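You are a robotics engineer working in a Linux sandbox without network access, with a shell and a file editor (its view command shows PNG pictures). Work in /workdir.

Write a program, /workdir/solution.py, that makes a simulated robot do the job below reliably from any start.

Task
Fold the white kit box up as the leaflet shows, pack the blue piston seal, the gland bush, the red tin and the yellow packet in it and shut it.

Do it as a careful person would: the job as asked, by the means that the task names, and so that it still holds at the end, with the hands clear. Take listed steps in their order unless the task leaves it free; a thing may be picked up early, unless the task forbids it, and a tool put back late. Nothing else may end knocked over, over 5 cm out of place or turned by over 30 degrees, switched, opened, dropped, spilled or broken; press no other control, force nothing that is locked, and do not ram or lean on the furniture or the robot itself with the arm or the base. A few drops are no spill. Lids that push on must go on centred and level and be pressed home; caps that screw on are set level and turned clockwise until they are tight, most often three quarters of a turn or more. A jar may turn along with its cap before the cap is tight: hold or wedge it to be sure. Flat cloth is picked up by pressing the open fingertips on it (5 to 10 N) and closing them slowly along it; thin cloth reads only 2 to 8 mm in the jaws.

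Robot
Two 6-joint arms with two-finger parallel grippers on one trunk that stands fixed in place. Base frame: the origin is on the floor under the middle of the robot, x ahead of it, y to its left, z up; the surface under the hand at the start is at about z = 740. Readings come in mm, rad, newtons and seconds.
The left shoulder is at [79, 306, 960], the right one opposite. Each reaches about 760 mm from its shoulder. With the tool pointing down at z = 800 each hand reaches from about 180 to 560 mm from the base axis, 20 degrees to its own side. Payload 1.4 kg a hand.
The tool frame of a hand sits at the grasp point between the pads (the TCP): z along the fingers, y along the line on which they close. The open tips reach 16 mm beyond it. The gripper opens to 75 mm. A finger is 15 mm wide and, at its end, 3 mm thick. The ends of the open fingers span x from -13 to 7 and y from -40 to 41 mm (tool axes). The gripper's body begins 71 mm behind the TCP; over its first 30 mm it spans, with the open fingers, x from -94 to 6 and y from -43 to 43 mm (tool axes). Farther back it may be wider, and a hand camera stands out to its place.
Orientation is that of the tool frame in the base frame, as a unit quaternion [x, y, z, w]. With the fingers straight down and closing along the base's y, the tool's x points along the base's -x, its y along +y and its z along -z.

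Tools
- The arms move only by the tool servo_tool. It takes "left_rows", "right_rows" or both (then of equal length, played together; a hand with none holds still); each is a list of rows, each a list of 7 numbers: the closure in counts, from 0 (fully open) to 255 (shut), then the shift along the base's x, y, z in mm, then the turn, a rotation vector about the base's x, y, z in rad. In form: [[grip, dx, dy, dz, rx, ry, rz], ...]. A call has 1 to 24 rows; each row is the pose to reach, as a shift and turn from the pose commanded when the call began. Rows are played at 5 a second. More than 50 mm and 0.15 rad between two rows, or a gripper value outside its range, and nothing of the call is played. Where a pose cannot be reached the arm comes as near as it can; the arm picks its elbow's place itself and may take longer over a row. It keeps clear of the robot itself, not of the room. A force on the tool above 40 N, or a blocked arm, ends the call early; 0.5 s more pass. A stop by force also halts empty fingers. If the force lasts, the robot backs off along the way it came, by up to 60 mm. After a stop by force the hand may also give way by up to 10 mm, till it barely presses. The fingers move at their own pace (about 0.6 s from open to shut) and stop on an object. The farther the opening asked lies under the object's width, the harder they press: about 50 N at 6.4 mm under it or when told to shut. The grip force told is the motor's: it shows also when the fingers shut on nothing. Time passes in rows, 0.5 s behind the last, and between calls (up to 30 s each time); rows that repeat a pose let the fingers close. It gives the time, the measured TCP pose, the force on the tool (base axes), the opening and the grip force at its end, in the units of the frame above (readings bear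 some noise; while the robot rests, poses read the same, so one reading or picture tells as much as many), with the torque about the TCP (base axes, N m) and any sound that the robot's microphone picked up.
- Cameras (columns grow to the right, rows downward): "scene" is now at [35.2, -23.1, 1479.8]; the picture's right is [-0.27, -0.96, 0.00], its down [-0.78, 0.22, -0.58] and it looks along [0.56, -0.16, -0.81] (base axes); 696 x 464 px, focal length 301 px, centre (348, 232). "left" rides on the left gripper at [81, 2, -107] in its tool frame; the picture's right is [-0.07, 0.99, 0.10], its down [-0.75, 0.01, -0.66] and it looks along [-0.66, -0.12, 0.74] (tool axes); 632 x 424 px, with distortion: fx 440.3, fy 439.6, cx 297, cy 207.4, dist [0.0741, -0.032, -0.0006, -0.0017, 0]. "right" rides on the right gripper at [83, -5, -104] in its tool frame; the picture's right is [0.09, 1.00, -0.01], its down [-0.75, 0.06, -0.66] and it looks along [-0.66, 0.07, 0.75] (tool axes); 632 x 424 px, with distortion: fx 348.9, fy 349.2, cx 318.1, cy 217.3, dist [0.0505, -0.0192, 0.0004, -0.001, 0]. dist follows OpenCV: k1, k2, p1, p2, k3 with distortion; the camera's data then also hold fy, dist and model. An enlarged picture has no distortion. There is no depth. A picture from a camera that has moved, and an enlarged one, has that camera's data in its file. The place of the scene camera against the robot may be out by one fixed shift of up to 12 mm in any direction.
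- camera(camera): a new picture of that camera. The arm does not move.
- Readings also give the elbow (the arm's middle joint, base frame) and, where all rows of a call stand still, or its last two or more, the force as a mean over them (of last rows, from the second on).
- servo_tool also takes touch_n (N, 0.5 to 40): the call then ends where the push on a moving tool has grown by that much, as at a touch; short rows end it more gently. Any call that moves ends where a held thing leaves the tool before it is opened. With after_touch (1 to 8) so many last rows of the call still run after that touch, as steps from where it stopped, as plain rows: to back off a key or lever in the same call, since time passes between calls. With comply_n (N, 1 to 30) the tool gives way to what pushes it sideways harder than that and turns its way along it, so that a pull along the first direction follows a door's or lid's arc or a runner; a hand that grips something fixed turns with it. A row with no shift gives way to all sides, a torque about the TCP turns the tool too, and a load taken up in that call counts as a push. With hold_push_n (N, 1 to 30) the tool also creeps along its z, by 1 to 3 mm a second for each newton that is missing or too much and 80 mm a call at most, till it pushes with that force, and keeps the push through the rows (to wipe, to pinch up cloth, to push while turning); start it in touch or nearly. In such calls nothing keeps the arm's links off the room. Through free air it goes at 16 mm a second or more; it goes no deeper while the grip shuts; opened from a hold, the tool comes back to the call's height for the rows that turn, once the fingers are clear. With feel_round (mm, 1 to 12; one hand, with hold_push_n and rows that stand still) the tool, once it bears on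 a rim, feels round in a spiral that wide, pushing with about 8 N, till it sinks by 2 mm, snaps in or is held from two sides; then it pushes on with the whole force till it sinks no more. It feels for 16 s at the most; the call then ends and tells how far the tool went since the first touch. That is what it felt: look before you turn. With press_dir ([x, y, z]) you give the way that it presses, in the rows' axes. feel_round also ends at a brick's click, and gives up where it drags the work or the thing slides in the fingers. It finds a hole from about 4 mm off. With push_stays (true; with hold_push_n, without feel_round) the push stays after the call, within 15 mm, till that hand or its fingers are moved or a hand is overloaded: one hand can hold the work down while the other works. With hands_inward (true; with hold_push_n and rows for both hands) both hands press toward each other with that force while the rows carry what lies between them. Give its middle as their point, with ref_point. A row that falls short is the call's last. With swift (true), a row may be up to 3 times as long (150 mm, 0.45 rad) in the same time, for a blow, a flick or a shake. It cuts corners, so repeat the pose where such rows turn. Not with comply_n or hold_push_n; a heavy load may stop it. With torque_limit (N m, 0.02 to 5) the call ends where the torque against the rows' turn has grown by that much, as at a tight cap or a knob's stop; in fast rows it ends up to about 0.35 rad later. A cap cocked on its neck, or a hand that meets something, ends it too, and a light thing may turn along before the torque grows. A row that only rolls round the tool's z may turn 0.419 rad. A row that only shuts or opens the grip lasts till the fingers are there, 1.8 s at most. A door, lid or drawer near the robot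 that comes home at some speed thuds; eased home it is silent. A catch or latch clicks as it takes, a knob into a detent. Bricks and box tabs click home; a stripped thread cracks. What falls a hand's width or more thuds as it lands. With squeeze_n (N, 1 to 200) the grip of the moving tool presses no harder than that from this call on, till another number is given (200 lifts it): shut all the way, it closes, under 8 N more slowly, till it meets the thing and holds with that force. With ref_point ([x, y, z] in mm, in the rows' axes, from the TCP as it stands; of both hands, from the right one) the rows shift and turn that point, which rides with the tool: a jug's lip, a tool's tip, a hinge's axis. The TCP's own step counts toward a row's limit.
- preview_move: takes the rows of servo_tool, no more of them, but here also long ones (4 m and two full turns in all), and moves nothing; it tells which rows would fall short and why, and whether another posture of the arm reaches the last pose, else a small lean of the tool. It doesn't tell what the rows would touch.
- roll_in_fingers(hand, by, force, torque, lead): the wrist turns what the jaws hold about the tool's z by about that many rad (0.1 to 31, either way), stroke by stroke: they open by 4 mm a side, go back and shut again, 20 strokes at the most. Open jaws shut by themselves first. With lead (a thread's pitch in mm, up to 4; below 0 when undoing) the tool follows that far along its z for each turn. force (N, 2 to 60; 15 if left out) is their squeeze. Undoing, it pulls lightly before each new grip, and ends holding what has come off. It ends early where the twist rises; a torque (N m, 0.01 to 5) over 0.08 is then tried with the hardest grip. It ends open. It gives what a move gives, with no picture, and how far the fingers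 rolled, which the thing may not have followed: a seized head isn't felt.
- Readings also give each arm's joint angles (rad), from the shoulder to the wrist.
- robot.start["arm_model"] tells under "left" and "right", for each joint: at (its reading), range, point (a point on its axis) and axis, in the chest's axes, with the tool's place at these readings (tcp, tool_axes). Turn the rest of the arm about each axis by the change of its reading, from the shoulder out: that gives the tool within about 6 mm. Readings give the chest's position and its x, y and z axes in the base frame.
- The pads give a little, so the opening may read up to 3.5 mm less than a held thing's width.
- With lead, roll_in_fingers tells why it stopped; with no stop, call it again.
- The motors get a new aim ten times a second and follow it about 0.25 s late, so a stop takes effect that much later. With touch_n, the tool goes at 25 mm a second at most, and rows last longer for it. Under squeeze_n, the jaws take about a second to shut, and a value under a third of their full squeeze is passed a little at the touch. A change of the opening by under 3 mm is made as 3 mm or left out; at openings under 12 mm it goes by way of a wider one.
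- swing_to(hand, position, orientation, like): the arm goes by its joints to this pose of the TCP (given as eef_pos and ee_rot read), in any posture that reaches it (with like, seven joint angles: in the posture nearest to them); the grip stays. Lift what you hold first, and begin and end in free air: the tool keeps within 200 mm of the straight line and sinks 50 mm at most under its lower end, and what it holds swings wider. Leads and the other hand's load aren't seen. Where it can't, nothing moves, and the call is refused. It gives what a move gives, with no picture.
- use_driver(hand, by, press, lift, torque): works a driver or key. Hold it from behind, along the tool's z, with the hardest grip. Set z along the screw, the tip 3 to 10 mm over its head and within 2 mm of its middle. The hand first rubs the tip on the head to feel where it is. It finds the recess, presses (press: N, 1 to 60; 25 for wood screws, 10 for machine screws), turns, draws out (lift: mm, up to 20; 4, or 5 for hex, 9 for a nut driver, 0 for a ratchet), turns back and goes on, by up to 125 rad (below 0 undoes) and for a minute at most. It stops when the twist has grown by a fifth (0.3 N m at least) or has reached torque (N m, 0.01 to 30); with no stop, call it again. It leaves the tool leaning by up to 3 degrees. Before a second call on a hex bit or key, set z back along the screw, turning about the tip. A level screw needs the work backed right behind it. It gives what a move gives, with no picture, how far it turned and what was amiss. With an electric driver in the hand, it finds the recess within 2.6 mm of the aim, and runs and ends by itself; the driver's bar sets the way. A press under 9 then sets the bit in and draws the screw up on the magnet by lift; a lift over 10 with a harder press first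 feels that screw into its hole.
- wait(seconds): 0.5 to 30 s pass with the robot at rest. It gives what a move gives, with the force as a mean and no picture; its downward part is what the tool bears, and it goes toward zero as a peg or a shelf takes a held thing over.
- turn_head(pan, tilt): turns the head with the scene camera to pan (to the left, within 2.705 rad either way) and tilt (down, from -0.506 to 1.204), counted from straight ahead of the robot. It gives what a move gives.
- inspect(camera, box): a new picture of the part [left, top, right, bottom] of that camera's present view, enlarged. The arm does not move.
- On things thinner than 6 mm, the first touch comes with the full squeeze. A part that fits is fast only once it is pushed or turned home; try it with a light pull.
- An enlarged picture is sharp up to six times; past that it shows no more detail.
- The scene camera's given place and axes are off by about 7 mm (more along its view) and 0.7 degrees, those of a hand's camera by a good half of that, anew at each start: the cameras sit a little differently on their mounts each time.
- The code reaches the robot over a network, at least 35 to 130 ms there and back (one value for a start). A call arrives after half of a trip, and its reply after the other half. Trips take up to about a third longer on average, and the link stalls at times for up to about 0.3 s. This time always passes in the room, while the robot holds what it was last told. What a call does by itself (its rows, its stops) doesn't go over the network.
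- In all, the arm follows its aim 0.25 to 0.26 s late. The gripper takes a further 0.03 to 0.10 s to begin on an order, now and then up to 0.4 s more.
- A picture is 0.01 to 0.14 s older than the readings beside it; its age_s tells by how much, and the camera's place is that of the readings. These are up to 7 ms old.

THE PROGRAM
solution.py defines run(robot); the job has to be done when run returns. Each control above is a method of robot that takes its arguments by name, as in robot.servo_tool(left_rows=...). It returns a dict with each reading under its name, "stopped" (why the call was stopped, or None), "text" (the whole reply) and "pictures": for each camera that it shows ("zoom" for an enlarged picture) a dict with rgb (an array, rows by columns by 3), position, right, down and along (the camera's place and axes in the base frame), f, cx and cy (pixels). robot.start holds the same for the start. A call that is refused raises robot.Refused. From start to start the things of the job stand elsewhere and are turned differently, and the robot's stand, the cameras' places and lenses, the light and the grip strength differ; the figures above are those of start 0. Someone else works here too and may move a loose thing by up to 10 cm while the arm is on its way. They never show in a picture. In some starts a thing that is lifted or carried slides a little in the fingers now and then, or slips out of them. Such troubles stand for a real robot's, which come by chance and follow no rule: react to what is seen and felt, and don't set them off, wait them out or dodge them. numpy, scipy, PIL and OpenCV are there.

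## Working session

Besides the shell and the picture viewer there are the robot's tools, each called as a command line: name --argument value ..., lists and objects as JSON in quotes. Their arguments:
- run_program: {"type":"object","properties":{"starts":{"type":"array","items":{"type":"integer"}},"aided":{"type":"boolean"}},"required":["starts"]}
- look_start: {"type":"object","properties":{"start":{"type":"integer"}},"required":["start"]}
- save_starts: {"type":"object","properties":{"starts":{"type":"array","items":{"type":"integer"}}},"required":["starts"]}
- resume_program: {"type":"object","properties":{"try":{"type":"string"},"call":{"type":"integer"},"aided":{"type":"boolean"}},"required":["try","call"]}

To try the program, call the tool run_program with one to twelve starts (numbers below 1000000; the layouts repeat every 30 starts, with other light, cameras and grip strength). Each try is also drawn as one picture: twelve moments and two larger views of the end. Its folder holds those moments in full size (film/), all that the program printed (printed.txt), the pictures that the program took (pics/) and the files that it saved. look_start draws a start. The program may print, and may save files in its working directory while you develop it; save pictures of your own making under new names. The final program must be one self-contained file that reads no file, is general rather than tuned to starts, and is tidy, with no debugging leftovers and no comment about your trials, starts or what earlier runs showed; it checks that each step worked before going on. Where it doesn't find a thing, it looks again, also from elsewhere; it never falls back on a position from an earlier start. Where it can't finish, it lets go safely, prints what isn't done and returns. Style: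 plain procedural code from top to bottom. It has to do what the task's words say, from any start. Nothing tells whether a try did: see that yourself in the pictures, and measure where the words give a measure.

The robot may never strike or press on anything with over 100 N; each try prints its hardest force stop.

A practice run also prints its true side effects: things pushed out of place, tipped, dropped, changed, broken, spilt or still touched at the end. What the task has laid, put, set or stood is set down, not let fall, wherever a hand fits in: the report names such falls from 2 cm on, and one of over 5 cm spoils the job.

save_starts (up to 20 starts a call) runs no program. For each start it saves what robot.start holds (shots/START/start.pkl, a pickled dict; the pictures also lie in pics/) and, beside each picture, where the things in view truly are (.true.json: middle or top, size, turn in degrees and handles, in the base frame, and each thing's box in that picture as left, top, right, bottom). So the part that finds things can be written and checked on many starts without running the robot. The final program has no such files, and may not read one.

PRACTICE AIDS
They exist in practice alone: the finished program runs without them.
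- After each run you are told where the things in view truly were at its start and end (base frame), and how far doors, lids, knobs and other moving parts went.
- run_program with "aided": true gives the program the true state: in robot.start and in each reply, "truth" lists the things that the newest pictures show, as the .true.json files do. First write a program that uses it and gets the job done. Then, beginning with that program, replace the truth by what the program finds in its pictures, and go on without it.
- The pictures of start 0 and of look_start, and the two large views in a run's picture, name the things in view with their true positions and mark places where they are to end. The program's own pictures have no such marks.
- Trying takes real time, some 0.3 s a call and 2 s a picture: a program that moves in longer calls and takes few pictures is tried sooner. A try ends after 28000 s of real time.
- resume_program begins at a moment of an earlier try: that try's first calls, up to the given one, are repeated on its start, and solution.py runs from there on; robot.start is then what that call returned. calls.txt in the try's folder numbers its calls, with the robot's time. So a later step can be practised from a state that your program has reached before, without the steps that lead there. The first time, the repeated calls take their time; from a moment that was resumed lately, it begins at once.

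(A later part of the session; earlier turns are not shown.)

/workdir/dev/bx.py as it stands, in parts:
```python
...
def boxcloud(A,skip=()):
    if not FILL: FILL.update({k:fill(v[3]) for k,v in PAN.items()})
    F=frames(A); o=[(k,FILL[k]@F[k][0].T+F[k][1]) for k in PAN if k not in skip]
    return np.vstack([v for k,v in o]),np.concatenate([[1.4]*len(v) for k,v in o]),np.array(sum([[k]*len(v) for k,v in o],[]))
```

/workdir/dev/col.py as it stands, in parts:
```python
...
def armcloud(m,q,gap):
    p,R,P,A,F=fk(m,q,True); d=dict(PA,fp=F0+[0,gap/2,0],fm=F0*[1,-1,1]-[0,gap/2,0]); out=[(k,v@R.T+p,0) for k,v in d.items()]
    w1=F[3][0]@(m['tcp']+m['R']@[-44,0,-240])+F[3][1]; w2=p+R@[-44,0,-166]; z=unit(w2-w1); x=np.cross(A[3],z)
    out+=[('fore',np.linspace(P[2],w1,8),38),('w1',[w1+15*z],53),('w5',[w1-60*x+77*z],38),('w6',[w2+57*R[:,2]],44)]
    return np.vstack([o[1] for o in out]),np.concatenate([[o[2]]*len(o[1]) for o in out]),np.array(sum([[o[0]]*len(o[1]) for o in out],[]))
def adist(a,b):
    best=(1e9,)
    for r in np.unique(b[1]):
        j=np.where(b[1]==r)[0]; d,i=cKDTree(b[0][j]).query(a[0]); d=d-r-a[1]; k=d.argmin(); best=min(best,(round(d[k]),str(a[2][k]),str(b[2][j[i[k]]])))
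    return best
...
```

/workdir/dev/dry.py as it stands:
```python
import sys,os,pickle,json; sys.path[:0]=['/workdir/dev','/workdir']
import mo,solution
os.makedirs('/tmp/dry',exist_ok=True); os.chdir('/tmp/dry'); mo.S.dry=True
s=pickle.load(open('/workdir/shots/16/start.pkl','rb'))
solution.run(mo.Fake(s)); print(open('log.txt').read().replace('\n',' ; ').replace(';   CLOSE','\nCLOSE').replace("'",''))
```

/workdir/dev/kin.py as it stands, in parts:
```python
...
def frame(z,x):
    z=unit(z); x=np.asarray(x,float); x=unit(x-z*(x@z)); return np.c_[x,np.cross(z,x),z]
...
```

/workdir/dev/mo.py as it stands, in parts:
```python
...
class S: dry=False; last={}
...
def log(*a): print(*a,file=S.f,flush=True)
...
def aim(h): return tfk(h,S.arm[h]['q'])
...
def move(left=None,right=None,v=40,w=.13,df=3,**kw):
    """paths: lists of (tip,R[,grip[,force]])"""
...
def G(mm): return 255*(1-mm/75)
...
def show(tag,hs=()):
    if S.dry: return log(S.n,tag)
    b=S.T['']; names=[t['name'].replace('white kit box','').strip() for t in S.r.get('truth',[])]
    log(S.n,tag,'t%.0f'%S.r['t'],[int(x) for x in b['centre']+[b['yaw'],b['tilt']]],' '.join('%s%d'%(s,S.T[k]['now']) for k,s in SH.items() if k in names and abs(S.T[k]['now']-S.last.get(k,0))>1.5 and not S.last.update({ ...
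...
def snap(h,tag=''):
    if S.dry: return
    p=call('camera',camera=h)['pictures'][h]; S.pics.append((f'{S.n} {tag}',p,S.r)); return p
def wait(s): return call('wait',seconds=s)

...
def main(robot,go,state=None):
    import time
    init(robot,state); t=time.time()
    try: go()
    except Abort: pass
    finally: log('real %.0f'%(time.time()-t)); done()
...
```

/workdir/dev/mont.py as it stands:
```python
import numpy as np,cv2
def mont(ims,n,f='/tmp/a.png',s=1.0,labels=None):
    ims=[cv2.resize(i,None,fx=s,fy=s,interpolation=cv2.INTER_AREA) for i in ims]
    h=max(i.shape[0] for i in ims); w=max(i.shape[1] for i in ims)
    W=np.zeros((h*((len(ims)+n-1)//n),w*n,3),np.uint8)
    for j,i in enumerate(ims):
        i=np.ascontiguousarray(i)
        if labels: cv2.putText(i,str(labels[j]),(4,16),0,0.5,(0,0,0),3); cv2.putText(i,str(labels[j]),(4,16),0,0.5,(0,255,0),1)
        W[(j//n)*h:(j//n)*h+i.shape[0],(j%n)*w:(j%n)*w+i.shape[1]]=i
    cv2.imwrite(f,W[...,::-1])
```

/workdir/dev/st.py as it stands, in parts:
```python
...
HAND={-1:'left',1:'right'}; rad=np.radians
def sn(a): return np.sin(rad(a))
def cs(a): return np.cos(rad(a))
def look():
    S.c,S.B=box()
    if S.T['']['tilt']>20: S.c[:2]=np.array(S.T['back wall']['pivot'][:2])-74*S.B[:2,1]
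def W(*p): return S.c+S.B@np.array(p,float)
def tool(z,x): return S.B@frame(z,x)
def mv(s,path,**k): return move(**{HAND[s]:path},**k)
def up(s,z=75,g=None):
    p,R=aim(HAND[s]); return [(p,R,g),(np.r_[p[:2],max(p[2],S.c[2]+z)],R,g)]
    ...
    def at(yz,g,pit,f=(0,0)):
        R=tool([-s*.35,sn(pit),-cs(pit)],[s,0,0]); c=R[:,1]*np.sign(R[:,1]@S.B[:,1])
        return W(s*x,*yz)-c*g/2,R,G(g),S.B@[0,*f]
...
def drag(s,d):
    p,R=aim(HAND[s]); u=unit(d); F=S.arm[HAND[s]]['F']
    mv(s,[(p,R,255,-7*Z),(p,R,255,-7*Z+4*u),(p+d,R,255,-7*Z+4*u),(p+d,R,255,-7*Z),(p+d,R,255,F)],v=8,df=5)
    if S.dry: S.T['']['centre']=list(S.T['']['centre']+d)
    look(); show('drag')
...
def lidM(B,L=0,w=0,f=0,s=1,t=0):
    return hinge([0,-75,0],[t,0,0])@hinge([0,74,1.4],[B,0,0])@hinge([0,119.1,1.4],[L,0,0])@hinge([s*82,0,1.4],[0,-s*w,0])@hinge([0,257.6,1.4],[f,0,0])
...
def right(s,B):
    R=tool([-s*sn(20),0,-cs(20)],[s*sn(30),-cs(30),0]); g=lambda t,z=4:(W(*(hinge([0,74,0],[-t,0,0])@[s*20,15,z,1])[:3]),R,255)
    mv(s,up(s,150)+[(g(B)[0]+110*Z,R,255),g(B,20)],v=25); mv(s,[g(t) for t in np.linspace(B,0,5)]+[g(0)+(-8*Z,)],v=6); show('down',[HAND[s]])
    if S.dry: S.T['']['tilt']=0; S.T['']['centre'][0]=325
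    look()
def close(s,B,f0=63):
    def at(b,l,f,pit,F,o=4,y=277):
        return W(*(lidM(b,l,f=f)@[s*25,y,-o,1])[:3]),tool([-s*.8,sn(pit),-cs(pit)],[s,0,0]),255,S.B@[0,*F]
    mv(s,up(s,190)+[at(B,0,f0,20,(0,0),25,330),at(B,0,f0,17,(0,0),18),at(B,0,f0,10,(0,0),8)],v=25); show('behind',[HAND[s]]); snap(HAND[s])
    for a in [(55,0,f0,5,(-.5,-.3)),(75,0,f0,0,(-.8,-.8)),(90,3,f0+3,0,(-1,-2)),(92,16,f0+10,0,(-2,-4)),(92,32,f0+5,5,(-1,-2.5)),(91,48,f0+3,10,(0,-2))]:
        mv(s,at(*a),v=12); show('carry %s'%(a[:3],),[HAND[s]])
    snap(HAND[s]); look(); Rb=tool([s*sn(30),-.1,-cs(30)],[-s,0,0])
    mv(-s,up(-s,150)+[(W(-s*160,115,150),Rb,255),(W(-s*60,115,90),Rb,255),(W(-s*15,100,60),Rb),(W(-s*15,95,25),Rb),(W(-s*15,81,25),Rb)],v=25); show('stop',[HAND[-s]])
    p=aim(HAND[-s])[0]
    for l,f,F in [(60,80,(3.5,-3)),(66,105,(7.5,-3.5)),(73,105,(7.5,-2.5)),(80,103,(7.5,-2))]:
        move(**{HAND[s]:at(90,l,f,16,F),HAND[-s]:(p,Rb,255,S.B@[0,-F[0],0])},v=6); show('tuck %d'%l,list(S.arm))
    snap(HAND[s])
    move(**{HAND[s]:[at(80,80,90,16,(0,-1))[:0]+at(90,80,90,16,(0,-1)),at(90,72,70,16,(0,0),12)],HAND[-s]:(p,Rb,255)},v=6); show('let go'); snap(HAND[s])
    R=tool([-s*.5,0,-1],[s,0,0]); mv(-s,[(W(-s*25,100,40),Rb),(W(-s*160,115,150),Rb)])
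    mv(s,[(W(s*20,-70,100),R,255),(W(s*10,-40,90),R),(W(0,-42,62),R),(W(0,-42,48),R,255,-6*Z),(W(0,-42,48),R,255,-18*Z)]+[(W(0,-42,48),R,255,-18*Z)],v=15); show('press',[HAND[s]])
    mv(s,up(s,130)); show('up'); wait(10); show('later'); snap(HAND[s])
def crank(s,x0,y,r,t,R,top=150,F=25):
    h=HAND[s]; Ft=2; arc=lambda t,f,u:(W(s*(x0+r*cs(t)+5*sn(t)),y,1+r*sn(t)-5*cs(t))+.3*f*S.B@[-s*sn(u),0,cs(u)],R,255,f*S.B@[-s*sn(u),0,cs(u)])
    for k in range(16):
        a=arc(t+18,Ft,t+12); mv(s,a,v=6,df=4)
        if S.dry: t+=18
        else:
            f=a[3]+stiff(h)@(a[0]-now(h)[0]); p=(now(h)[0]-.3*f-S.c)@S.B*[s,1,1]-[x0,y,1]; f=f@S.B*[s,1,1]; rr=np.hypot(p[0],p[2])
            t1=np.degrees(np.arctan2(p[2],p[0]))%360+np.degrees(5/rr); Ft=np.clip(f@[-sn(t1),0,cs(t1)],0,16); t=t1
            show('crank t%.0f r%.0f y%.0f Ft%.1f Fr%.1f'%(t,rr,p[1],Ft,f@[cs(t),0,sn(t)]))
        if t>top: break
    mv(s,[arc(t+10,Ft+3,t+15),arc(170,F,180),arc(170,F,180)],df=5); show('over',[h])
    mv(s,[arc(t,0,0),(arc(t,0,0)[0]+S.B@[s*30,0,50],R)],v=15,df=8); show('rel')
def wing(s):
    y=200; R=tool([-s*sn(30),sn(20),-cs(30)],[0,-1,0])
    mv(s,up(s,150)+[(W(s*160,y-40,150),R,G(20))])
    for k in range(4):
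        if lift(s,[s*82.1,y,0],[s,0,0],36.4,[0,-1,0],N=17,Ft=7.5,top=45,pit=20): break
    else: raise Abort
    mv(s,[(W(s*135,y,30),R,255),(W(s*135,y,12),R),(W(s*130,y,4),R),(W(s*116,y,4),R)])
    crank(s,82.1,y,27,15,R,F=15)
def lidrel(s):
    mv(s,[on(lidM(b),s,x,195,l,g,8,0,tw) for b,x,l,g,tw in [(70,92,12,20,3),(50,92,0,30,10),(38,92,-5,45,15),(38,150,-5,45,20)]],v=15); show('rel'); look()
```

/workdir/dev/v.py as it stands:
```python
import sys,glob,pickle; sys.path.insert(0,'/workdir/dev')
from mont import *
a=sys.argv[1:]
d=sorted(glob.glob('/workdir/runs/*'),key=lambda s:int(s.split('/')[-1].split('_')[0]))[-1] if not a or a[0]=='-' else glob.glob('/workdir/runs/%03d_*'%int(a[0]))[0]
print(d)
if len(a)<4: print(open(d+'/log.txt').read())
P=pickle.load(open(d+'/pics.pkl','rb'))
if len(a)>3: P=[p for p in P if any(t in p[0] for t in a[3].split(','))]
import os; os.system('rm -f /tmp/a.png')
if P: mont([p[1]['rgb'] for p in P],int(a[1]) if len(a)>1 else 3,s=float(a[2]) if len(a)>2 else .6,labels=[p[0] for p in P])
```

```bash
cd /workdir; python3 - <<'E'
s=open('dev/st.py').read()
a=s.index('def wing(s)'); b=s.index('def lidrel')
s=s[:a]+'''def wing(s):
    y=200; R=tool([-s*sn(32),sn(20),-cs(32)],[0,-1,0])
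    mv(s,up(s,150)+[(W(s*160,y-40,150),R,255),(W(s*145,y,30),R),(W(s*140,y,16),R),(W(s*125,y,16),R),(W(s*108,y,16),R)])
    crank(s,82.1,y,26,42,R,F=15)
'''+s[b:]
s=s.replace("""    mv(s,up(s,190)+[at(B,0""","""    Rh=tool([s*sn(35),0,-cs(35)],[-s*sn(40),-cs(40),0]); mv(-s,up(-s,120)+[(W(-s*60,-70,120),Rh,255),(W(-s*60,-70,58),Rh),(W(-s*60,-70,47),Rh),(W(-s*60,-70,47),Rh,255,-8*Z)],v=25)
    mv(s,up(s,190)+[at(B,0""")
s=s.replace("""        mv(s,at(*a),v=12); show('carry %s'%(a[:3],),[HAND[s]])
""","""        mv(s,at(*a),v=12); show('carry %s'%(a[:3],),[HAND[s]])
        if a[1]==32: mv(-s,[aim(HAND[-s]),(W(-s*80,-70,70),Rh),(W(-s*170,-50,100),Rh)],v=20)
""")
open('dev/st.py','w').write(s)
E
cat > solution.py <<'E'
import sys; sys.path.insert(0,'/workdir/dev')
from st import *
def run(robot): main(robot,go,('051_start16',127))
def Bk(): return 34 if S.dry else S.T['back wall']['now']
def go():
    look(); wing(1); mv(1,(W(170,160,150),aim('right')[1])); mv(-1,up(-1,170)); right(-1,Bk()); drag(-1,np.array([15.,0,0])); mv(-1,up(-1,130)+[(W(-170,60,170),aim('left')[1])]); close(-1,Bk())
E
python3 dev/dry.py | grep -o 'CLOSE[^;]*; [^;]*\|IK[^;]*'
```

```text
CLOSE 145 (body, (0, cam, 0)) ; 145 behind 
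CLOSE 146 (body, (0, cam, 0)) ; 146 carry (55, 0, 63) 
CLOSE 147 (body, (0, cam, 0)) ; 147 carry (75, 0, 63) 
CLOSE 148 (body, (0, cam, 0)) ; 148 carry (90, 3, 66) 
CLOSE 149 (body, (0, cam, 0)) ; 149 carry (92, 16, 73) 
CLOSE 150 (body, (0, cam, 0)) ; 150 carry (92, 32, 68) 
CLOSE 152 (body, (14, cam, 0)) ; 152 carry (91, 48, 66) 
CLOSE 153 (body, (13, cam, 2)) ; 153 stop 
```

```bash
cd /workdir; sed -i 's/Rh=tool(\[s\*sn(35),0,-cs(35)\],\[-s\*sn(40),-cs(40),0\])/Rh=tool([s*sn(35),-sn(8),-cs(35)],[-s*sn(70),-cs(70),0])/; s/(W(-s\*170,-50,100),Rh)/(W(-s*150,-30,110),Rh)/' dev/st.py
python3 dev/dry.py | grep -o 'CLOSE[^;]*; [^;]*\|IK[^;]*'
```

```text
(no output)
```

resume_program --try "051_start16" --call 127 --aided true

```text
start 16: the program ran to its end; ended at 401 s after 43 calls; force stops 0; side effects: none; picture: runs/057_start16/film.png
truly, at the start (base frame, mm): white kit box middle [361.0, 7.0, 735.0], turned -92.0 degrees; blue piston seal middle [283.0, 229.0, 742.0], turned 62.0 degrees; white kit box inside top [363.0, 7.0, 737.0], turned -92.0 degrees; gland bush middle [517.0, 226.0, 742.0], turned -103.0 degrees; red tin middle [344.0, -291.0, 743.0], turned -123.0 degrees; yellow packet middle [295.0, -184.0, 743.0], turned -99.0 degrees; white kit box left front ear middle [266.0, 120.0, 735.0], turned to -0.0 degrees (shut 90.0, open 0.0); white kit box right side middle [357.0, -102.0, 735.0], turned to 0.0 degrees (shut 90.0, open 0.0); white kit box left side middle [365.0, 116.0, 735.0], turned to 0.0 degrees (shut 90.0, open 0.0); white kit box right front ear middle [257.0, -98.0, 735.0], turned to -0.0 degrees (shut 90.0, open 0.0); white kit box front wall middle [264.0, 11.0, 735.0], turned to -0.0 degrees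 (shut 90.0, open 0.0); white kit box wall top middle [238.0, 12.0, 735.0], turned to -0.0 degrees (shut 90.0, open 0.0); white kit box right back ear middle [453.0, -106.0, 735.0], turned to 0.0 degrees (shut 90.0, open 0.0); white kit box inner wall middle [213.0, 13.0, 735.0], turned to 0.0 degrees (shut 90.0, open 0.0); white kit box left back ear middle [461.0, 112.0, 735.0], turned to 0.0 degrees (shut 90.0, open 0.0); white kit box back wall middle [458.0, 3.0, 735.0], turned to -0.0 degrees (shut 90.0, open 0.0)
truly, at the end (base frame, mm): white kit box middle [318.0, 16.0, 735.0], turned -90.0 degrees; blue piston seal middle [283.0, 229.0, 742.0], turned 62.0 degrees; white kit box inside top [320.0, 16.0, 737.0], turned -90.0 degrees; red tin middle [344.0, -291.0, 743.0], turned -123.0 degrees; yellow packet middle [295.0, -184.0, 743.0], turned -99.0 degrees; white kit box wall top middle [247.0, 17.0, 781.0], turned to 79.7 degrees (shut 90.0, open 0.0); white kit box right lid wing middle [471.0, -67.0, 821.0], turned to 89.9 degrees (shut 90.0, open 0.0); white kit box inner wall middle [251.0, 17.0, 759.0], turned to 99.2 degrees (shut 90.0, open 0.0); white kit box front wall middle [244.0, 17.0, 758.0], turned to 89.5 degrees (shut 90.0, open 0.0); white kit box left side middle [319.0, 103.0, 758.0], turned to 88.7 degrees (shut 90.0, open 0.0); white kit box right side middle [317.0, -71.0, 758.0], turned to 88.7 degrees (shut 90.0, open 0.0); white kit box left back ear middle [390.0, 77.0, 758.0], turned to 89.1 degrees (shut 90.0, open 0.0); white kit box right back ear middle [389.0, -46.0, 758.0], turned to 89.2 degrees (shut 90.0, open 0.0); white kit box back wall middle [411.0, 16.0, 748.0], turned to 35.9 degrees (shut 90.0, open 0.0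); white kit box lid flap middle [529.0, 15.0, 869.0], turned to 63.0 degrees (shut 90.0, open 0.0); white kit box lid middle [481.0, 15.0, 807.0], turned to 4.7 degrees (shut 90.0, open 0.0)
truly, parts that move: white kit box left front ear turns from 90 (shut) to 0 (open) degrees: -0 at the start, -0 to 89.6 on the way, 89.6 at the end; white kit box right side turns from 90 (shut) to 0 (open) degrees: 0 at the start, 0 to 88.7 on the way, 88.7 at the end; white kit box left side turns from 90 (shut) to 0 (open) degrees: 0 at the start, 0 to 88.7 on the way, 88.7 at the end; white kit box right front ear turns from 90 (shut) to 0 (open) degrees: -0 at the start, -0 to -0 on the way, -0 at the end; white kit box front wall turns from 90 (shut) to 0 (open) degrees: -0 at the start, -0 to 89.5 on the way, 89.5 at the end; white kit box wall top turns from 90 (shut) to 0 (open) degrees: -0 at the start, -0 to 79.7 on the way, 79.7 at the end; white kit box right back ear turns from 90 (shut) to 0 (open) degrees: 0 at the start, 0 to 121.5 on the way, 89.2 at the end; white kit box inner wall turns from 90 (shut) to 0 (open) degrees: 0 at the start, 0 to 99.2 on the way, 99.2 at the end
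```

```bash
cd /workdir; python3 dev/v.py - 3 .6 | cut -c1-190
```

```text
/workdir/runs/057_start16
129 crank t60 r22 y-2 Ft1.7 Fr2.2 t321 [338, 3, 776, -94, 33] L88 R88 LB88 RB88 F89 T79 B33 LW89 RW57 Fl62
130 crank t80 r22 y-2 Ft0.9 Fr1.8 t322 [338, 3, 776, -94, 33] RW68
131 crank t84 r21 y-2 Ft1.7 Fr0.7 t323 [338, 3, 776, -94, 33] RW70
132 crank t89 r21 y-3 Ft2.3 Fr0.6 t324 [338, 3, 776, -94, 33] RW75
133 crank t100 r21 y-3 Ft2.6 Fr0.7 t325 [338, 3, 776, -94, 33] RW85
134 crank t113 r21 y-3 Ft3.1 Fr0.6 t326 [338, 3, 776, -94, 33] RW97
135 crank t126 r20 y-2 Ft4.0 Fr0.6 t327 [338, 3, 776, -94, 33] RW109
136 crank t134 r17 y-2 Ft6.2 Fr0.8 t328 [338, 3, 776, -94, 33] RW113
137 crank t148 r17 y-2 Ft8.0 Fr1.6 t328 [338, 3, 776, -94, 33] RW128
138 crank t176 r18 y-2 Ft7.9 Fr3.5 t330 [338, 3, 776, -94, 33] RW160
139 over t331 [338, 3, 776, -94, 33] RW172 | r err [-4.1 -8.6 -6.7] F [ 1.6  1.1 12.4] g0.0
140 rel t333 [338, 3, 776, -94, 33] RW94
144 down t344 [325, 4, 735, -94, 0] B35 | l err [-2.9  2.5 -2.1] F [ 0.9 -0.6 11. ] g0.0
145 drag t346 [341, 3, 735, -94, 0] 
148 behind t357 [347, 2, 735, -92, 0] Fl67 | l err [1.3 1.  4.7] F [-6.7  1.8 -0.9] g0.0
150 carry (55, 0, 63) t359 [346, 3, 735, -91, 0] B50 Lid2 Fl76 | l err [ 2.9 -0.7 -3.7] F [ 1.5 -0.4  0.9] g0.0
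151 carry (75, 0, 63) t361 [345, 3, 735, -90, 0] B68 Lid5 | l err [-2.2  0.5 -1.1] F [ 3.  -1.6  0.2] g0.0
152 carry (90, 3, 66) t363 [344, 6, 735, -89, 0] B84 Lid8 Fl82 | l err [-5.9  1.1 -6.3] F [-0.2  0.4  1. ] g0.0
153 carry (92, 16, 73) t364 [342, 13, 735, -87, 0] B90 Lid20 Fl85 | l err [-17.2   5.5 -11.9] F [ 0.7 -0.2  1.8] g0.0
154 carry (92, 32, 68) t366 [340, 14, 735, -86, 0] B36 Lid5 RW92 Fl63 | l err [-14.4   8.7 -12.3] F [ 2.9 -1.   0.4] g0.0
156 carry (91, 48, 66) t370 [341, 14, 735, -86, 0]  | l err [-6.3  8.2 -7.8] F [ 1.7 -0.9  0.3] g0.0
158 stop t374 [341, 14, 735, -86, 0] I99 | r err [-3.9 -4.5 -9.4] F [ 3.2  1.5 -1.5] g0.0
159 tuck 60 t376 [339, 14, 735, -87, 0] RB107 | l err [11.4 10.2 -1.7] F [0.2 0.4 0.8] g0.0 | r err [-24.   -8.1  -8.3] F [ 2.7  0.8 -0.5] g0.0
160 tuck 66 t378 [328, 14, 735, -90, 0] RB121 | l err [29.9 11.3  5.6] F [-1.3  1.2  1.4] g0.0 | r err [-58.2 -13.6  -7.3] F [2.  0.9 0. ] g0.0
161 tuck 73 t379 [328, 14, 735, -90, 0]  | l err [33.7  7.7 11.1] F [ 0.4 -0.5  1.4] g0.0 | r err [-58.3 -13.7  -7.4] F [ 1.4  0.7 -0.1] g0.0
162 tuck 80 t380 [328, 14, 735, -90, 0]  | l err [35.5  6.  13.7] F [0.4 0.  1.9] g0.0 | r err [-58.3 -13.7  -7.4] F [1.2 0.4 0. ] g0.0
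164 let go t382 [328, 14, 735, -90, 0] LF89 RB89
167 press t388 [318, 16, 735, -90, 0] RW89 | l err [-38.3  50.8 -41.2] F [0.8 0.2 1. ] g0.0
168 up t391 [318, 16, 735, -90, 0] 
169 later t401 [318, 16, 735, -90, 0] 
real 110
calls 170
```

View /tmp/a.png

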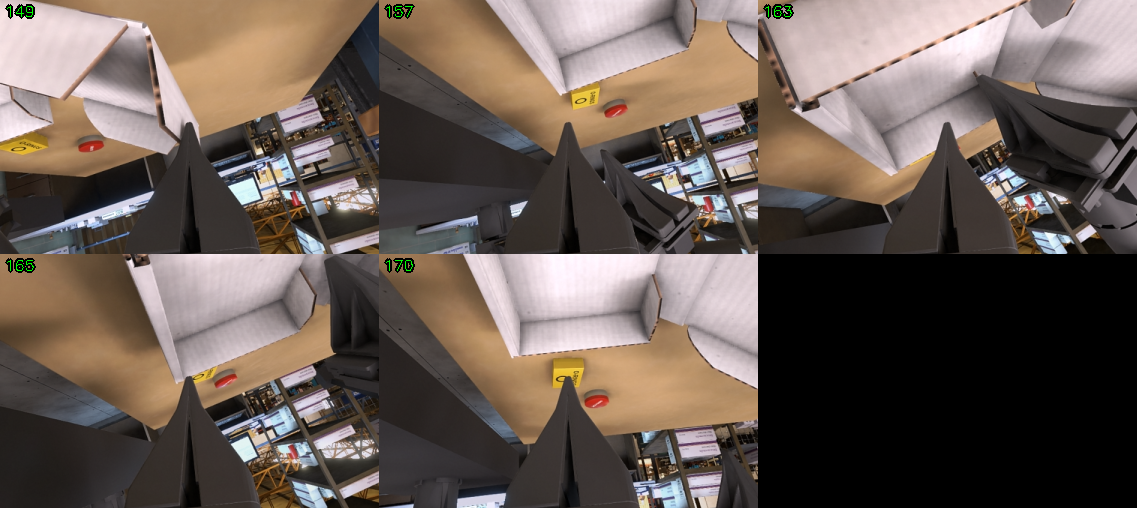

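```bash
cd /workdir; python3 - <<'E'
s=open('dev/st.py').read()
a=s.index('def close'); b=s.index('def crank')
s=s[:a]+'''def close(s,B):
    h=HAND[s]
    def at(b,l,y,pit,g,F=(0,0),d=(0,0),x=20):
        R=S.B@rv(rad([pit,0,0]))@frame([-s*sn(36),0,-cs(36)],[s,0,0])
        return W(*(lidM(b,l)@[s*x,y,0,1])[:3])+S.B@[0,d[0]-g/2*cs(pit),d[1]-g/2*sn(pit)],R,G(g),S.B@[0,*F]
    Rh=tool([s*sn(35),-sn(8),-cs(35)],[-s*sn(70),-cs(70),0]); mv(-s,up(-s,120)+[(W(-s*50,-70,120),Rh,255),(W(-s*50,-70,58),Rh),(W(-s*50,-70,47),Rh),(W(-s*50,-70,47),Rh,255,-16*Z)],v=25); look()
    mv(s,up(s,190)+[at(B,0,258,15,65,d=(15,60)),at(B,0,258,10,65,d=(15,-20))],v=25); show('behind',[h]); snap(h)
    for a in [(55,0,258,5,65,(-.5,0),(0,-20)),(75,0,258,0,65,(-.7,0),(0,-20)),(90,3,236,0,65,(-1,0)),(90,17,236,0,65,(-2.5,-1)),(90,30,236,0,65,(-1.3,-1)),(90,62,236,0,65,(-.4,-1.3))]:
        mv(s,at(*a),v=12); show('carry %s'%(a[:2],),[h])
        if a[1]==30: mv(-s,[aim(HAND[-s]),(W(-s*80,-70,70),Rh),(W(-s*150,-30,110),Rh)],v=20,df=5)
    snap(h); look(); Rb=tool([s*sn(35),-.1,-cs(35)],[-s,0,0])
    mv(-s,[(W(-s*160,115,110),Rb,255),(W(-s*40,115,70),Rb,255),(W(s*20,110,32),Rb),(W(s*20,83,32),Rb)],v=25); show('stop',[HAND[-s]])
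    p=aim(HAND[-s])[0]
    for l,y,pit,g,F in [(62,232,0,48,(0,-1.3)),(64,220,2,48,(3,-1.3)),(66,208,4,48,(8,-1.3)),(74,208,12,48,(8,-2)),(81,208,19,48,(8,-2.5)),(81,212,14,48,(0,-2.5)),(83,212,0,65,(0,-4))]:
        move(**{h:at(90,l,y,pit,g,F),HAND[-s]:(p,Rb,255,S.B@[0,-F[0],0])},v=6); show('tuck %d'%l,list(S.arm))
        if l in(66,81): snap(h)
    for F in (8,16):
        move(**{h:[at(90,90,212,-10,65,(0,-F))]*2,HAND[-s]:(p,Rb,255,S.B@[0,-F/3,0])},v=6); show('press',list(S.arm))
    mv(-s,[(W(s*20,110,32),Rb),(W(-s*160,115,150),Rb)]); snap(h)
    mv(s,up(s,130)); show('up'); wait(10); show('later'); snap(h)
'''+s[b:]
open('dev/st.py','w').write(s)
E
cat > solution.py <<'E'
import sys; sys.path.insert(0,'/workdir/dev')
from st import *
def run(robot): main(robot,go,('057_start16',146))
def Bk(): return 34 if S.dry else S.T['back wall']['now']
def go():
    look(); close(-1,Bk())
E
python3 dev/dry.py | grep -o 'CLOSE[^;]*; [^;]*\|IK[^;]*'
```

```text
CLOSE 153 (real, (19, fm, body, 2)) ; 153 carry (90, 30) 
CLOSE 154 (real, (19, fm, body, 0)) ; 155 carry (90, 62) 
CLOSE 164 (real, (15, w5, body, 2)) ; 164 press 
CLOSE 165 (real, (15, w5, body, 0)) ; 165 press 
CLOSE 166 (real, (21, w5, body, 0)) ; 167 up 
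```

```bash
cd /workdir; sed -i 's/(90,30,236,0,65,(-1.3,-1))/(90,26,236,0,65,(-1.3,-1))/; s/if a\[1\]==30/if a[1]==26/; s/at(90,90,212,-10,65/at(90,90,212,-3,65/' dev/st.py; python3 dev/dry.py | grep -o 'CLOSE[^;]*; [^;]*\|IK[^;]*'
```

```text
(no output)
```

resume_program --try "057_start16" --call 146 --aided true

```text
start 16: the program ran to its end; ended at 374 s after 12 calls; force stops 0; side effects: sk box front is still touched; sk box flap is still touched; sk box right dust is still touched; picture: runs/058_start16/film.png
truly, at the start (base frame, mm): white kit box middle [361.0, 7.0, 735.0], turned -92.0 degrees; blue piston seal middle [283.0, 229.0, 742.0], turned 62.0 degrees; white kit box inside top [363.0, 7.0, 737.0], turned -92.0 degrees; gland bush middle [517.0, 226.0, 742.0], turned -103.0 degrees; red tin middle [344.0, -291.0, 743.0], turned -123.0 degrees; yellow packet middle [295.0, -184.0, 743.0], turned -99.0 degrees; white kit box left front ear middle [266.0, 120.0, 735.0], turned to -0.0 degrees (shut 90.0, open 0.0); white kit box right side middle [357.0, -102.0, 735.0], turned to 0.0 degrees (shut 90.0, open 0.0); white kit box left side middle [365.0, 116.0, 735.0], turned to 0.0 degrees (shut 90.0, open 0.0); white kit box right front ear middle [257.0, -98.0, 735.0], turned to -0.0 degrees (shut 90.0, open 0.0); white kit box front wall middle [264.0, 11.0, 735.0], turned to -0.0 degrees (shut 90.0, open 0.0); white kit box wall top middle [238.0, 12.0, 735.0], turned to -0.0 degrees (shut 90.0, open 0.0); white kit box right back ear middle [453.0, -106.0, 735.0], turned to 0.0 degrees (shut 90.0, open 0.0); white kit box inner wall middle [213.0, 13.0, 735.0], turned to 0.0 degrees (shut 90.0, open 0.0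); white kit box left back ear middle [461.0, 112.0, 735.0], turned to 0.0 degrees (shut 90.0, open 0.0); white kit box back wall middle [458.0, 3.0, 735.0], turned to -0.0 degrees (shut 90.0, open 0.0)
truly, at the end (base frame, mm): white kit box middle [181.0, -55.0, 735.0], turned -74.0 degrees; blue piston seal middle [283.0, 229.0, 742.0], turned 62.0 degrees; white kit box inside top [182.0, -54.0, 737.0], turned -74.0 degrees; red tin middle [344.0, -291.0, 743.0], turned -123.0 degrees; yellow packet middle [295.0, -184.0, 743.0], turned -99.0 degrees; white kit box back wall middle [269.0, -29.0, 749.0], turned to 39.0 degrees (shut 90.0, open 0.0); white kit box lid flap middle [366.0, -1.0, 872.0], turned to 95.5 degrees (shut 90.0, open 0.0); white kit box lid middle [333.0, -10.0, 812.0], turned to 5.4 degrees (shut 90.0, open 0.0); white kit box right back ear middle [266.0, -94.0, 758.0], turned to 89.2 degrees (shut 90.0, open 0.0); white kit box left lid wing middle [300.0, 66.0, 826.0], turned to 88.9 degrees (shut 90.0, open 0.0); white kit box right lid wing middle [348.0, -76.0, 820.0], turned to 149.0 degrees (shut 90.0, open 0.0); white kit box left back ear middle [231.0, 24.0, 758.0], turned to 89.2 degrees (shut 90.0, open 0.0); white kit box right side middle [205.0, -138.0, 758.0], turned to 88.7 degrees (shut 90.0, open 0.0); white kit box left side middle [156.0, 29.0, 758.0], turned to 88.7 degrees (shut 90.0, open 0.0); white kit box inner wall middle [116.0, -73.0, 759.0], turned to 99.5 degrees (shut 90.0, open 0.0)
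truly, parts that move: white kit box left front ear turns from 90 (shut) to 0 (open) degrees: -0 at the start, -0 to -0 on the way, -0 at the end; white kit box right side turns from 90 (shut) to 0 (open) degrees: 0 at the start, 0 to 88.7 on the way, 88.7 at the end; white kit box left side turns from 90 (shut) to 0 (open) degrees: 0 at the start, 0 to 88.7 on the way, 88.7 at the end; white kit box right front ear turns from 90 (shut) to 0 (open) degrees: -0 at the start, -0 to -0 on the way, -0 at the end; white kit box front wall turns from 90 (shut) to 0 (open) degrees: -0 at the start, -0 to 90.2 on the way, 90.2 at the end; white kit box wall top turns from 90 (shut) to 0 (open) degrees: -0 at the start, -0 to 79.7 on the way, 79.6 at the end; white kit box right back ear turns from 90 (shut) to 0 (open) degrees: 0 at the start, 0 to 90.1 on the way, 89.2 at the end; white kit box inner wall turns from 90 (shut) to 0 (open) degrees: 0 at the start, 0 to 99.5 on the way, 99.5 at the end
```

```bash
cd /workdir; python3 dev/v.py - 3 .6 | cut -c1-190
```

```text
/workdir/runs/058_start16
148 behind t357 [341, 3, 735, -94, 0] L88 R88 LB88 RB88 F89 T79 B33 LW89 RW94 Fl62 | l err [-3.4  0.7 -4. ] F [-4.4  2.  -0.3] g65.0
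150 carry (55, 0) t360 [341, 3, 735, -94, 0] B54 Lid1 | l err [-0.7 -0.7  1.1] F [ 4.9 -1.   0.3] g65.0
151 carry (75, 0) t361 [341, 3, 736, -94, 1] B71 Lid4 | l err [-0.9  0.3 -2.5] F [ 3.5 -2.1 -0.1] g65.0
152 carry (90, 3) t363 [341, 3, 736, -94, 1] B87 Lid6 | l err [-2.5  0.4 -1.2] F [ 3.4 -0.7 -0.3] g65.0
153 carry (90, 17) t364 [340, 3, 736, -94, 1] B90 Lid13 | l err [ 1.9  1.3 -0.4] F [4.5 0.  1.4] g65.2
154 carry (90, 26) t365 [340, 4, 736, -94, 1]  | l err [17.9  0.1  4.3] F [7.  0.6 2.1] g65.2
156 carry (90, 62) t370 [180, -57, 735, -75, 0] B43 Lid0 Fl86 | l err [ 49.5 -14.5  27.2] F [5.7 0.6 5.2] g65.5
NOTE 158 right hand out of reach, approached as far as the arm can: row 15 (row 15: the arm would meet the other arm; short by 6.0 mm and 0.0 rad)
real 41
calls 158
```

View /tmp/a.png

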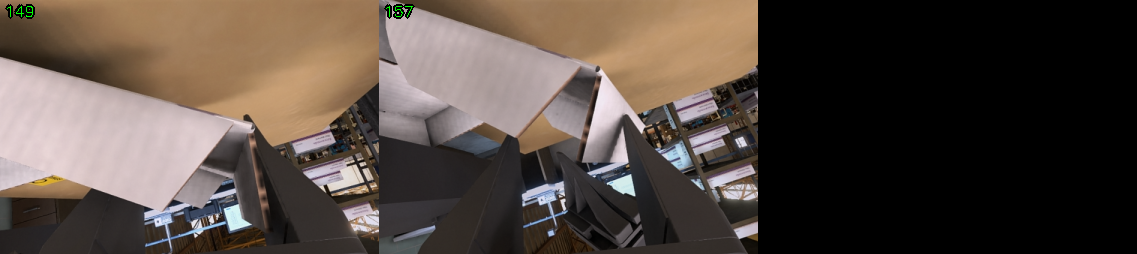

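```bash
cd /workdir; ls runs/058_start16/film; python3 - <<'E'
import pickle
for n,name,k,r in pickle.load(open('/workdir/runs/058_start16/hist.pkl','rb')):
    if 152<=n<=155: print(n,r['t'],r['left_wrist_force'],r['right_wrist_force'],r['right_eef_pos'],[(t['name'][14:],t['now']) for t in r['truth'] if 'now' in t and ('lid' in t['name'] or 'back wall' in t['name'])])
E
cat dev/mont.py
```

```text
00_315s.png
01_315s.png
02_333s.png
03_333s.png
04_333s.png
05_354s.png
06_354s.png
07_374s.png
08_374s.png
09_374s.png
10_374s.png
11_374s.png
152 362.9 [3.4, -0.7, -0.3] [-0.3, -2.2, 23.9] [262.5, -47.4, 798.6] [('lid flap', 62.8), ('lid', 6.6), ('left lid wing', 89.0), ('right lid wing', 94.2), ('back wall', 87.8)]
153 364.1 [4.5, 0.0, 1.4] [-0.7, -2.4, 23.8] [261.9, -47.5, 798.7] [('lid flap', 63.5), ('lid', 13.8), ('left lid wing', 89.0), ('right lid wing', 94.2), ('back wall', 90.6)]
154 365.2 [7.0, 0.6, 2.1] [-2.2, -1.8, 22.1] [261.2, -46.9, 798.9] [('lid flap', 63.4), ('lid', 13.8), ('left lid wing', 89.0), ('right lid wing', 94.2), ('back wall', 90.6)]
155 368.0 [2.0, -0.3, 0.4] [-0.6, 0.1, -1.4] [304.3, -151.7, 862.0] [('lid flap', 61.6), ('left lid wing', 88.9), ('right lid wing', 93.2), ('lid', 0.7), ('back wall', 48.9)]
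import numpy as np,cv2
def mont(ims,n,f='/tmp/a.png',s=1.0,labels=None):
    ims=[cv2.resize(i,None,fx=s,fy=s,interpolation=cv2.INTER_AREA) for i in ims]
    h=max(i.shape[0] for i in ims); w=max(i.shape[1] for i in ims)
    W=np.zeros((h*((len(ims)+n-1)//n),w*n,3),np.uint8)
    for j,i in enumerate(ims):
        i=np.ascontiguousarray(i)
        if labels: cv2.putText(i,str(labels[j]),(4,16),0,0.5,(0,0,0),3); cv2.putText(i,str(labels[j]),(4,16),0,0.5,(0,255,0),1)
        W[(j//n)*h:(j//n)*h+i.shape[0],(j%n)*w:(j%n)*w+i.shape[1]]=i
    cv2.imwrite(f,W[...,::-1])
```

```bash
cd /workdir; python3 - <<'E'
s=open('dev/st.py').read()
s+='''def clear(h,tag='',**A):
    if not S.dry: return
    from col import armcloud,adist
    from bx import boxcloud
    A=dict(dict(L=89,R=89,LF=89,RF=89,LB=89,RB=89,F=90,T=90,I=90,LW=89,RW=89,Fl=63),**A); a=S.arm[h]; c=armcloud(a['m'],a['q']+a['off'],75*(1-a['g']/255)); P=c[0]+a['sh']; p,R=aim(h)
    k=(P-p)@R[:,2]<-15; b=boxcloud(A); d=adist((b[0]@S.B.T+S.c,b[1],b[2]),(P[k],c[1][k],c[2][k]))
    if d[0]<15: log('  CLOSE',tag,h,d)
'''
s=s.replace("show('carry %s'%(a[:2],),[h])","show('carry %s'%(a[:2],),[h]); clear(HAND[-s],a[:2],B=a[0],Lid=a[1])")
open('dev/st.py','w').write(s)
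E
python3 dev/dry.py | grep -o 'CLOSE[^;]*\|IK[^;]*'; echo; sed -i 's/Rh=tool(\[s\*sn(35),-sn(8),-cs(35)\],\[-s\*sn(70),-cs(70),0\])/Rh=tool([s*sn(35),sn(8),-cs(35)],[-s,0,0])/' dev/st.py; python3 dev/dry.py | grep -o 'CLOSE[^;]*\|IK[^;]*'
```

```text
CLOSE (55, 0) right (9, T, fm) 
CLOSE (75, 0) right (9, T, fm) 
CLOSE (90, 3) right (1, Fl, w5) 
CLOSE (90, 17) right (-4, Fl, w6) 
CLOSE (90, 26) right (-21, Fl, w6) 

CLOSE 147 (body, (16, body, 24)) 
CLOSE 149 (body, (16, body, 0)) 
CLOSE 150 (body, (16, body, 0)) 
CLOSE (55, 0) right (10, F, fp) 
CLOSE 151 (body, (16, body, 0)) 
CLOSE (75, 0) right (10, F, fp) 
CLOSE 152 (body, (16, body, 0)) 
CLOSE (90, 3) right (10, F, fp) 
CLOSE 153 (body, (16, body, 0)) 
CLOSE (90, 17) right (10, F, fp) 
CLOSE 154 (body, (16, body, 0)) 
CLOSE (90, 26) right (10, F, fp) 
```

```bash
cd /workdir; sed -i 's/Rh=tool(\[s\*sn(35),sn(8),-cs(35)\],\[-s,0,0\])/Rh=tool([s*sn(42),0,-cs(42)],[-s,0,0])/' dev/st.py; python3 dev/dry.py | grep -o 'CLOSE[^;]*\|IK[^;]*' | grep -v ', f[pm])'
```

```text
CLOSE (90, 26) right (0, Fl, body) 
```

resume_program --try "057_start16" --call 146 --aided true

```text
start 16: the program ran to its end; ended at 375 s after 13 calls; force stops 0; side effects: sk box front is still touched; sk box flap is still touched; sk box right dust is still touched; picture: runs/059_start16/film.png
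truly, at the start (base frame, mm): white kit box middle [361.0, 7.0, 735.0], turned -92.0 degrees; blue piston seal middle [283.0, 229.0, 742.0], turned 62.0 degrees; white kit box inside top [363.0, 7.0, 737.0], turned -92.0 degrees; gland bush middle [517.0, 226.0, 742.0], turned -103.0 degrees; red tin middle [344.0, -291.0, 743.0], turned -123.0 degrees; yellow packet middle [295.0, -184.0, 743.0], turned -99.0 degrees; white kit box left front ear middle [266.0, 120.0, 735.0], turned to -0.0 degrees (shut 90.0, open 0.0); white kit box right side middle [357.0, -102.0, 735.0], turned to 0.0 degrees (shut 90.0, open 0.0); white kit box left side middle [365.0, 116.0, 735.0], turned to 0.0 degrees (shut 90.0, open 0.0); white kit box right front ear middle [257.0, -98.0, 735.0], turned to -0.0 degrees (shut 90.0, open 0.0); white kit box front wall middle [264.0, 11.0, 735.0], turned to -0.0 degrees (shut 90.0, open 0.0); white kit box wall top middle [238.0, 12.0, 735.0], turned to -0.0 degrees (shut 90.0, open 0.0); white kit box right back ear middle [453.0, -106.0, 735.0], turned to 0.0 degrees (shut 90.0, open 0.0); white kit box inner wall middle [213.0, 13.0, 735.0], turned to 0.0 degrees (shut 90.0, open 0.0); white kit box left back ear middle [461.0, 112.0, 735.0], turned to 0.0 degrees (shut 90.0, open 0.0); white kit box back wall middle [458.0, 3.0, 735.0], turned to -0.0 degrees (shut 90.0, open 0.0)
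truly, at the end (base frame, mm): white kit box middle [179.0, -46.0, 735.0], turned -74.0 degrees; blue piston seal middle [283.0, 229.0, 742.0], turned 62.0 degrees; white kit box inside top [181.0, -45.0, 737.0], turned -74.0 degrees; red tin middle [344.0, -291.0, 743.0], turned -123.0 degrees; yellow packet middle [295.0, -184.0, 743.0], turned -99.0 degrees; white kit box lid flap middle [362.0, 6.0, 883.0], turned to 65.7 degrees (shut 90.0, open 0.0); white kit box back wall middle [269.0, -20.0, 747.0], turned to 32.5 degrees (shut 90.0, open 0.0); white kit box lid middle [328.0, -3.0, 813.0], turned to 19.0 degrees (shut 90.0, open 0.0); white kit box right back ear middle [264.0, -86.0, 758.0], turned to 89.3 degrees (shut 90.0, open 0.0); white kit box left lid wing middle [295.0, 73.0, 826.0], turned to 88.9 degrees (shut 90.0, open 0.0); white kit box right lid wing middle [342.0, -69.0, 821.0], turned to 149.7 degrees (shut 90.0, open 0.0); white kit box left back ear middle [231.0, 33.0, 758.0], turned to 89.3 degrees (shut 90.0, open 0.0); white kit box right side middle [203.0, -130.0, 758.0], turned to 88.7 degrees (shut 90.0, open 0.0); white kit box left side middle [155.0, 38.0, 758.0], turned to 88.7 degrees (shut 90.0, open 0.0); white kit box inner wall middle [115.0, -64.0, 759.0], turned to 99.3 degrees (shut 90.0, open 0.0)
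truly, parts that move: white kit box left front ear turns from 90 (shut) to 0 (open) degrees: -0 at the start, -0 to -0 on the way, -0 at the end; white kit box right side turns from 90 (shut) to 0 (open) degrees: 0 at the start, 0 to 88.7 on the way, 88.7 at the end; white kit box left side turns from 90 (shut) to 0 (open) degrees: 0 at the start, 0 to 88.7 on the way, 88.7 at the end; white kit box right front ear turns from 90 (shut) to 0 (open) degrees: -0 at the start, -0 to -0 on the way, -0 at the end; white kit box front wall turns from 90 (shut) to 0 (open) degrees: -0 at the start, -0 to 90.6 on the way, 90 at the end; white kit box wall top turns from 90 (shut) to 0 (open) degrees: -0 at the start, -0 to 79.9 on the way, 79.7 at the end; white kit box right back ear turns from 90 (shut) to 0 (open) degrees: 0 at the start, 0 to 90.1 on the way, 89.3 at the end; white kit box inner wall turns from 90 (shut) to 0 (open) degrees: 0 at the start, 0 to 99.3 on the way, 99.3 at the end
```

```bash
cd /workdir; python3 dev/v.py - 3 .6 | cut -c1-190
```

```text
/workdir/runs/059_start16
149 behind t359 [347, 8, 735, -94, 0] R88 RB88 F90 T79 I99 B34 LW89 RW94 Fl62 | l err [-2.8 -0.3 -0.7] F [-4.9  2.2  0.7] g65.0
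151 carry (55, 0) t361 [347, 8, 735, -94, 0] L88 B53 Lid1 | l err [ 2.3  0.2 -0.4] F [ 4.8 -2.2  0.1] g65.0
152 carry (75, 0) t363 [347, 8, 735, -94, 0] B72 Lid4 | l err [-3.2  0.2 -2.8] F [1.6 0.6 0. ] g65.0
153 carry (90, 3) t364 [347, 8, 735, -94, 0] B89 Lid6 | l err [-4.1  1.4 -1.9] F [ 3.6 -0.6  0.1] g65.0
154 carry (90, 17) t365 [347, 8, 736, -94, 0] Lid22 | l err [-10.1   1.6  -4.5] F [ 3.9 -1.3  1. ] g65.0
155 carry (90, 26) t366 [347, 9, 736, -94, 1] Lid26 | l err [-1.2  1.6 -1.1] F [ 3.6 -1.6  0.7] g65.0
157 carry (90, 62) t372 [179, -47, 735, -75, 0] B38 Lid11 Fl64 | l err [ 44.8 -13.2  24. ] F [6.3 0.2 5.2] g65.5
NOTE 159 right hand out of reach, approached as far as the arm can: row 13 (row 13: the arm would meet the other arm; short by 15.0 mm and 0.017 rad)
real 41
calls 159
```

View /tmp/a.png

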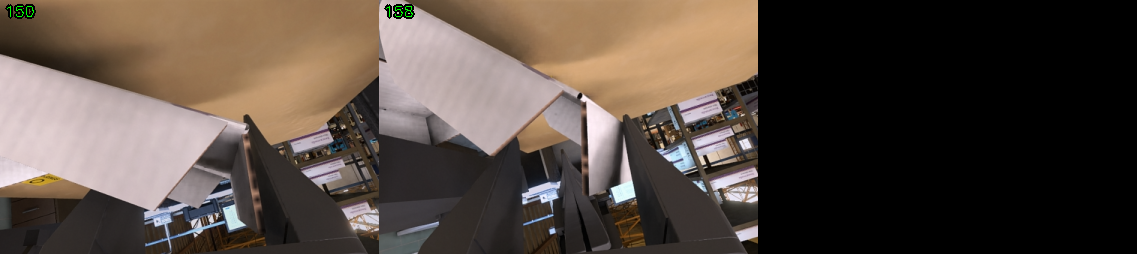

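```bash
cd /workdir; python3 - <<'E'
s=open('dev/st.py').read()
a=s.index("    Rh=tool([s*sn(42)"); b=s.index("    mv(s,up(s,190)")
s=s[:a]+"""    Rh=tool([s*sn(40),0,-cs(40)],[s*.5,1,0]); mv(-s,up(-s,120)+[(W(-s*150,-70,120),Rh,255),(W(-s*70,-70,90),Rh),(W(-s*70,-70,58),Rh),(W(-s*70,-70,47),Rh),(W(-s*70,-70,47),Rh,255,-14*Z)],v=25); look(); show('held',[HAND[-s]])
"""+s[b:]
s=s.replace("if a[1]==26: mv(-s,[aim(HAND[-s]),(W(-s*80,-70,70),Rh),(W(-s*150,-30,110),Rh)],v=20,df=5)","if a[1]==62: mv(-s,[aim(HAND[-s]),(W(-s*90,-70,70),Rh),(W(-s*170,-50,110),Rh)],v=20,df=5); show('free')")
s=s.replace("(90,17,236,0,65,(-2.5,-1)),(90,26,236,0,65,(-1.3,-1)),(90,62,236,0,65,(-.4,-1.3))","(90,20,236,0,65,(-1.5,-1.5)),(90,40,236,0,65,(-.5,-1.5)),(90,62,236,0,65,(0,-1.3))")
open('dev/st.py','w').write(s)
E
python3 dev/dry.py | grep -o 'CLOSE[^;]*\|IK[^;]*' | grep -v ', f[pm])'
```

```text
IK right [ 328.5 -152.8  863.5] 5.4 [0.08, -0.0, 2.45, 0.53, 1.04, 2.08] 
```

```bash
cd /workdir; sed -i 's/\[s\*.5,1,0\]); mv/[s,0,0]); mv/' dev/st.py; python3 dev/dry.py | grep -o 'CLOSE[^;]*\|IK[^;]*' | grep -v ', f[pm])'
```

```text
IK right [264.9 -81.9 831.5] 5.6 [0.35, 0.05, 2.73, -0.0, 0.94, 2.08] 
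```

```bash
cd /workdir; sed -i 's/\[s,0,0\]); mv(-s,up(-s,120)/[s,-.45,0]); mv(-s,up(-s,120)/' dev/st.py; python3 dev/dry.py | grep -o 'CLOSE[^;]*\|IK[^;]*' | grep -v ', f[pm])'
```

```text
(no output)
```

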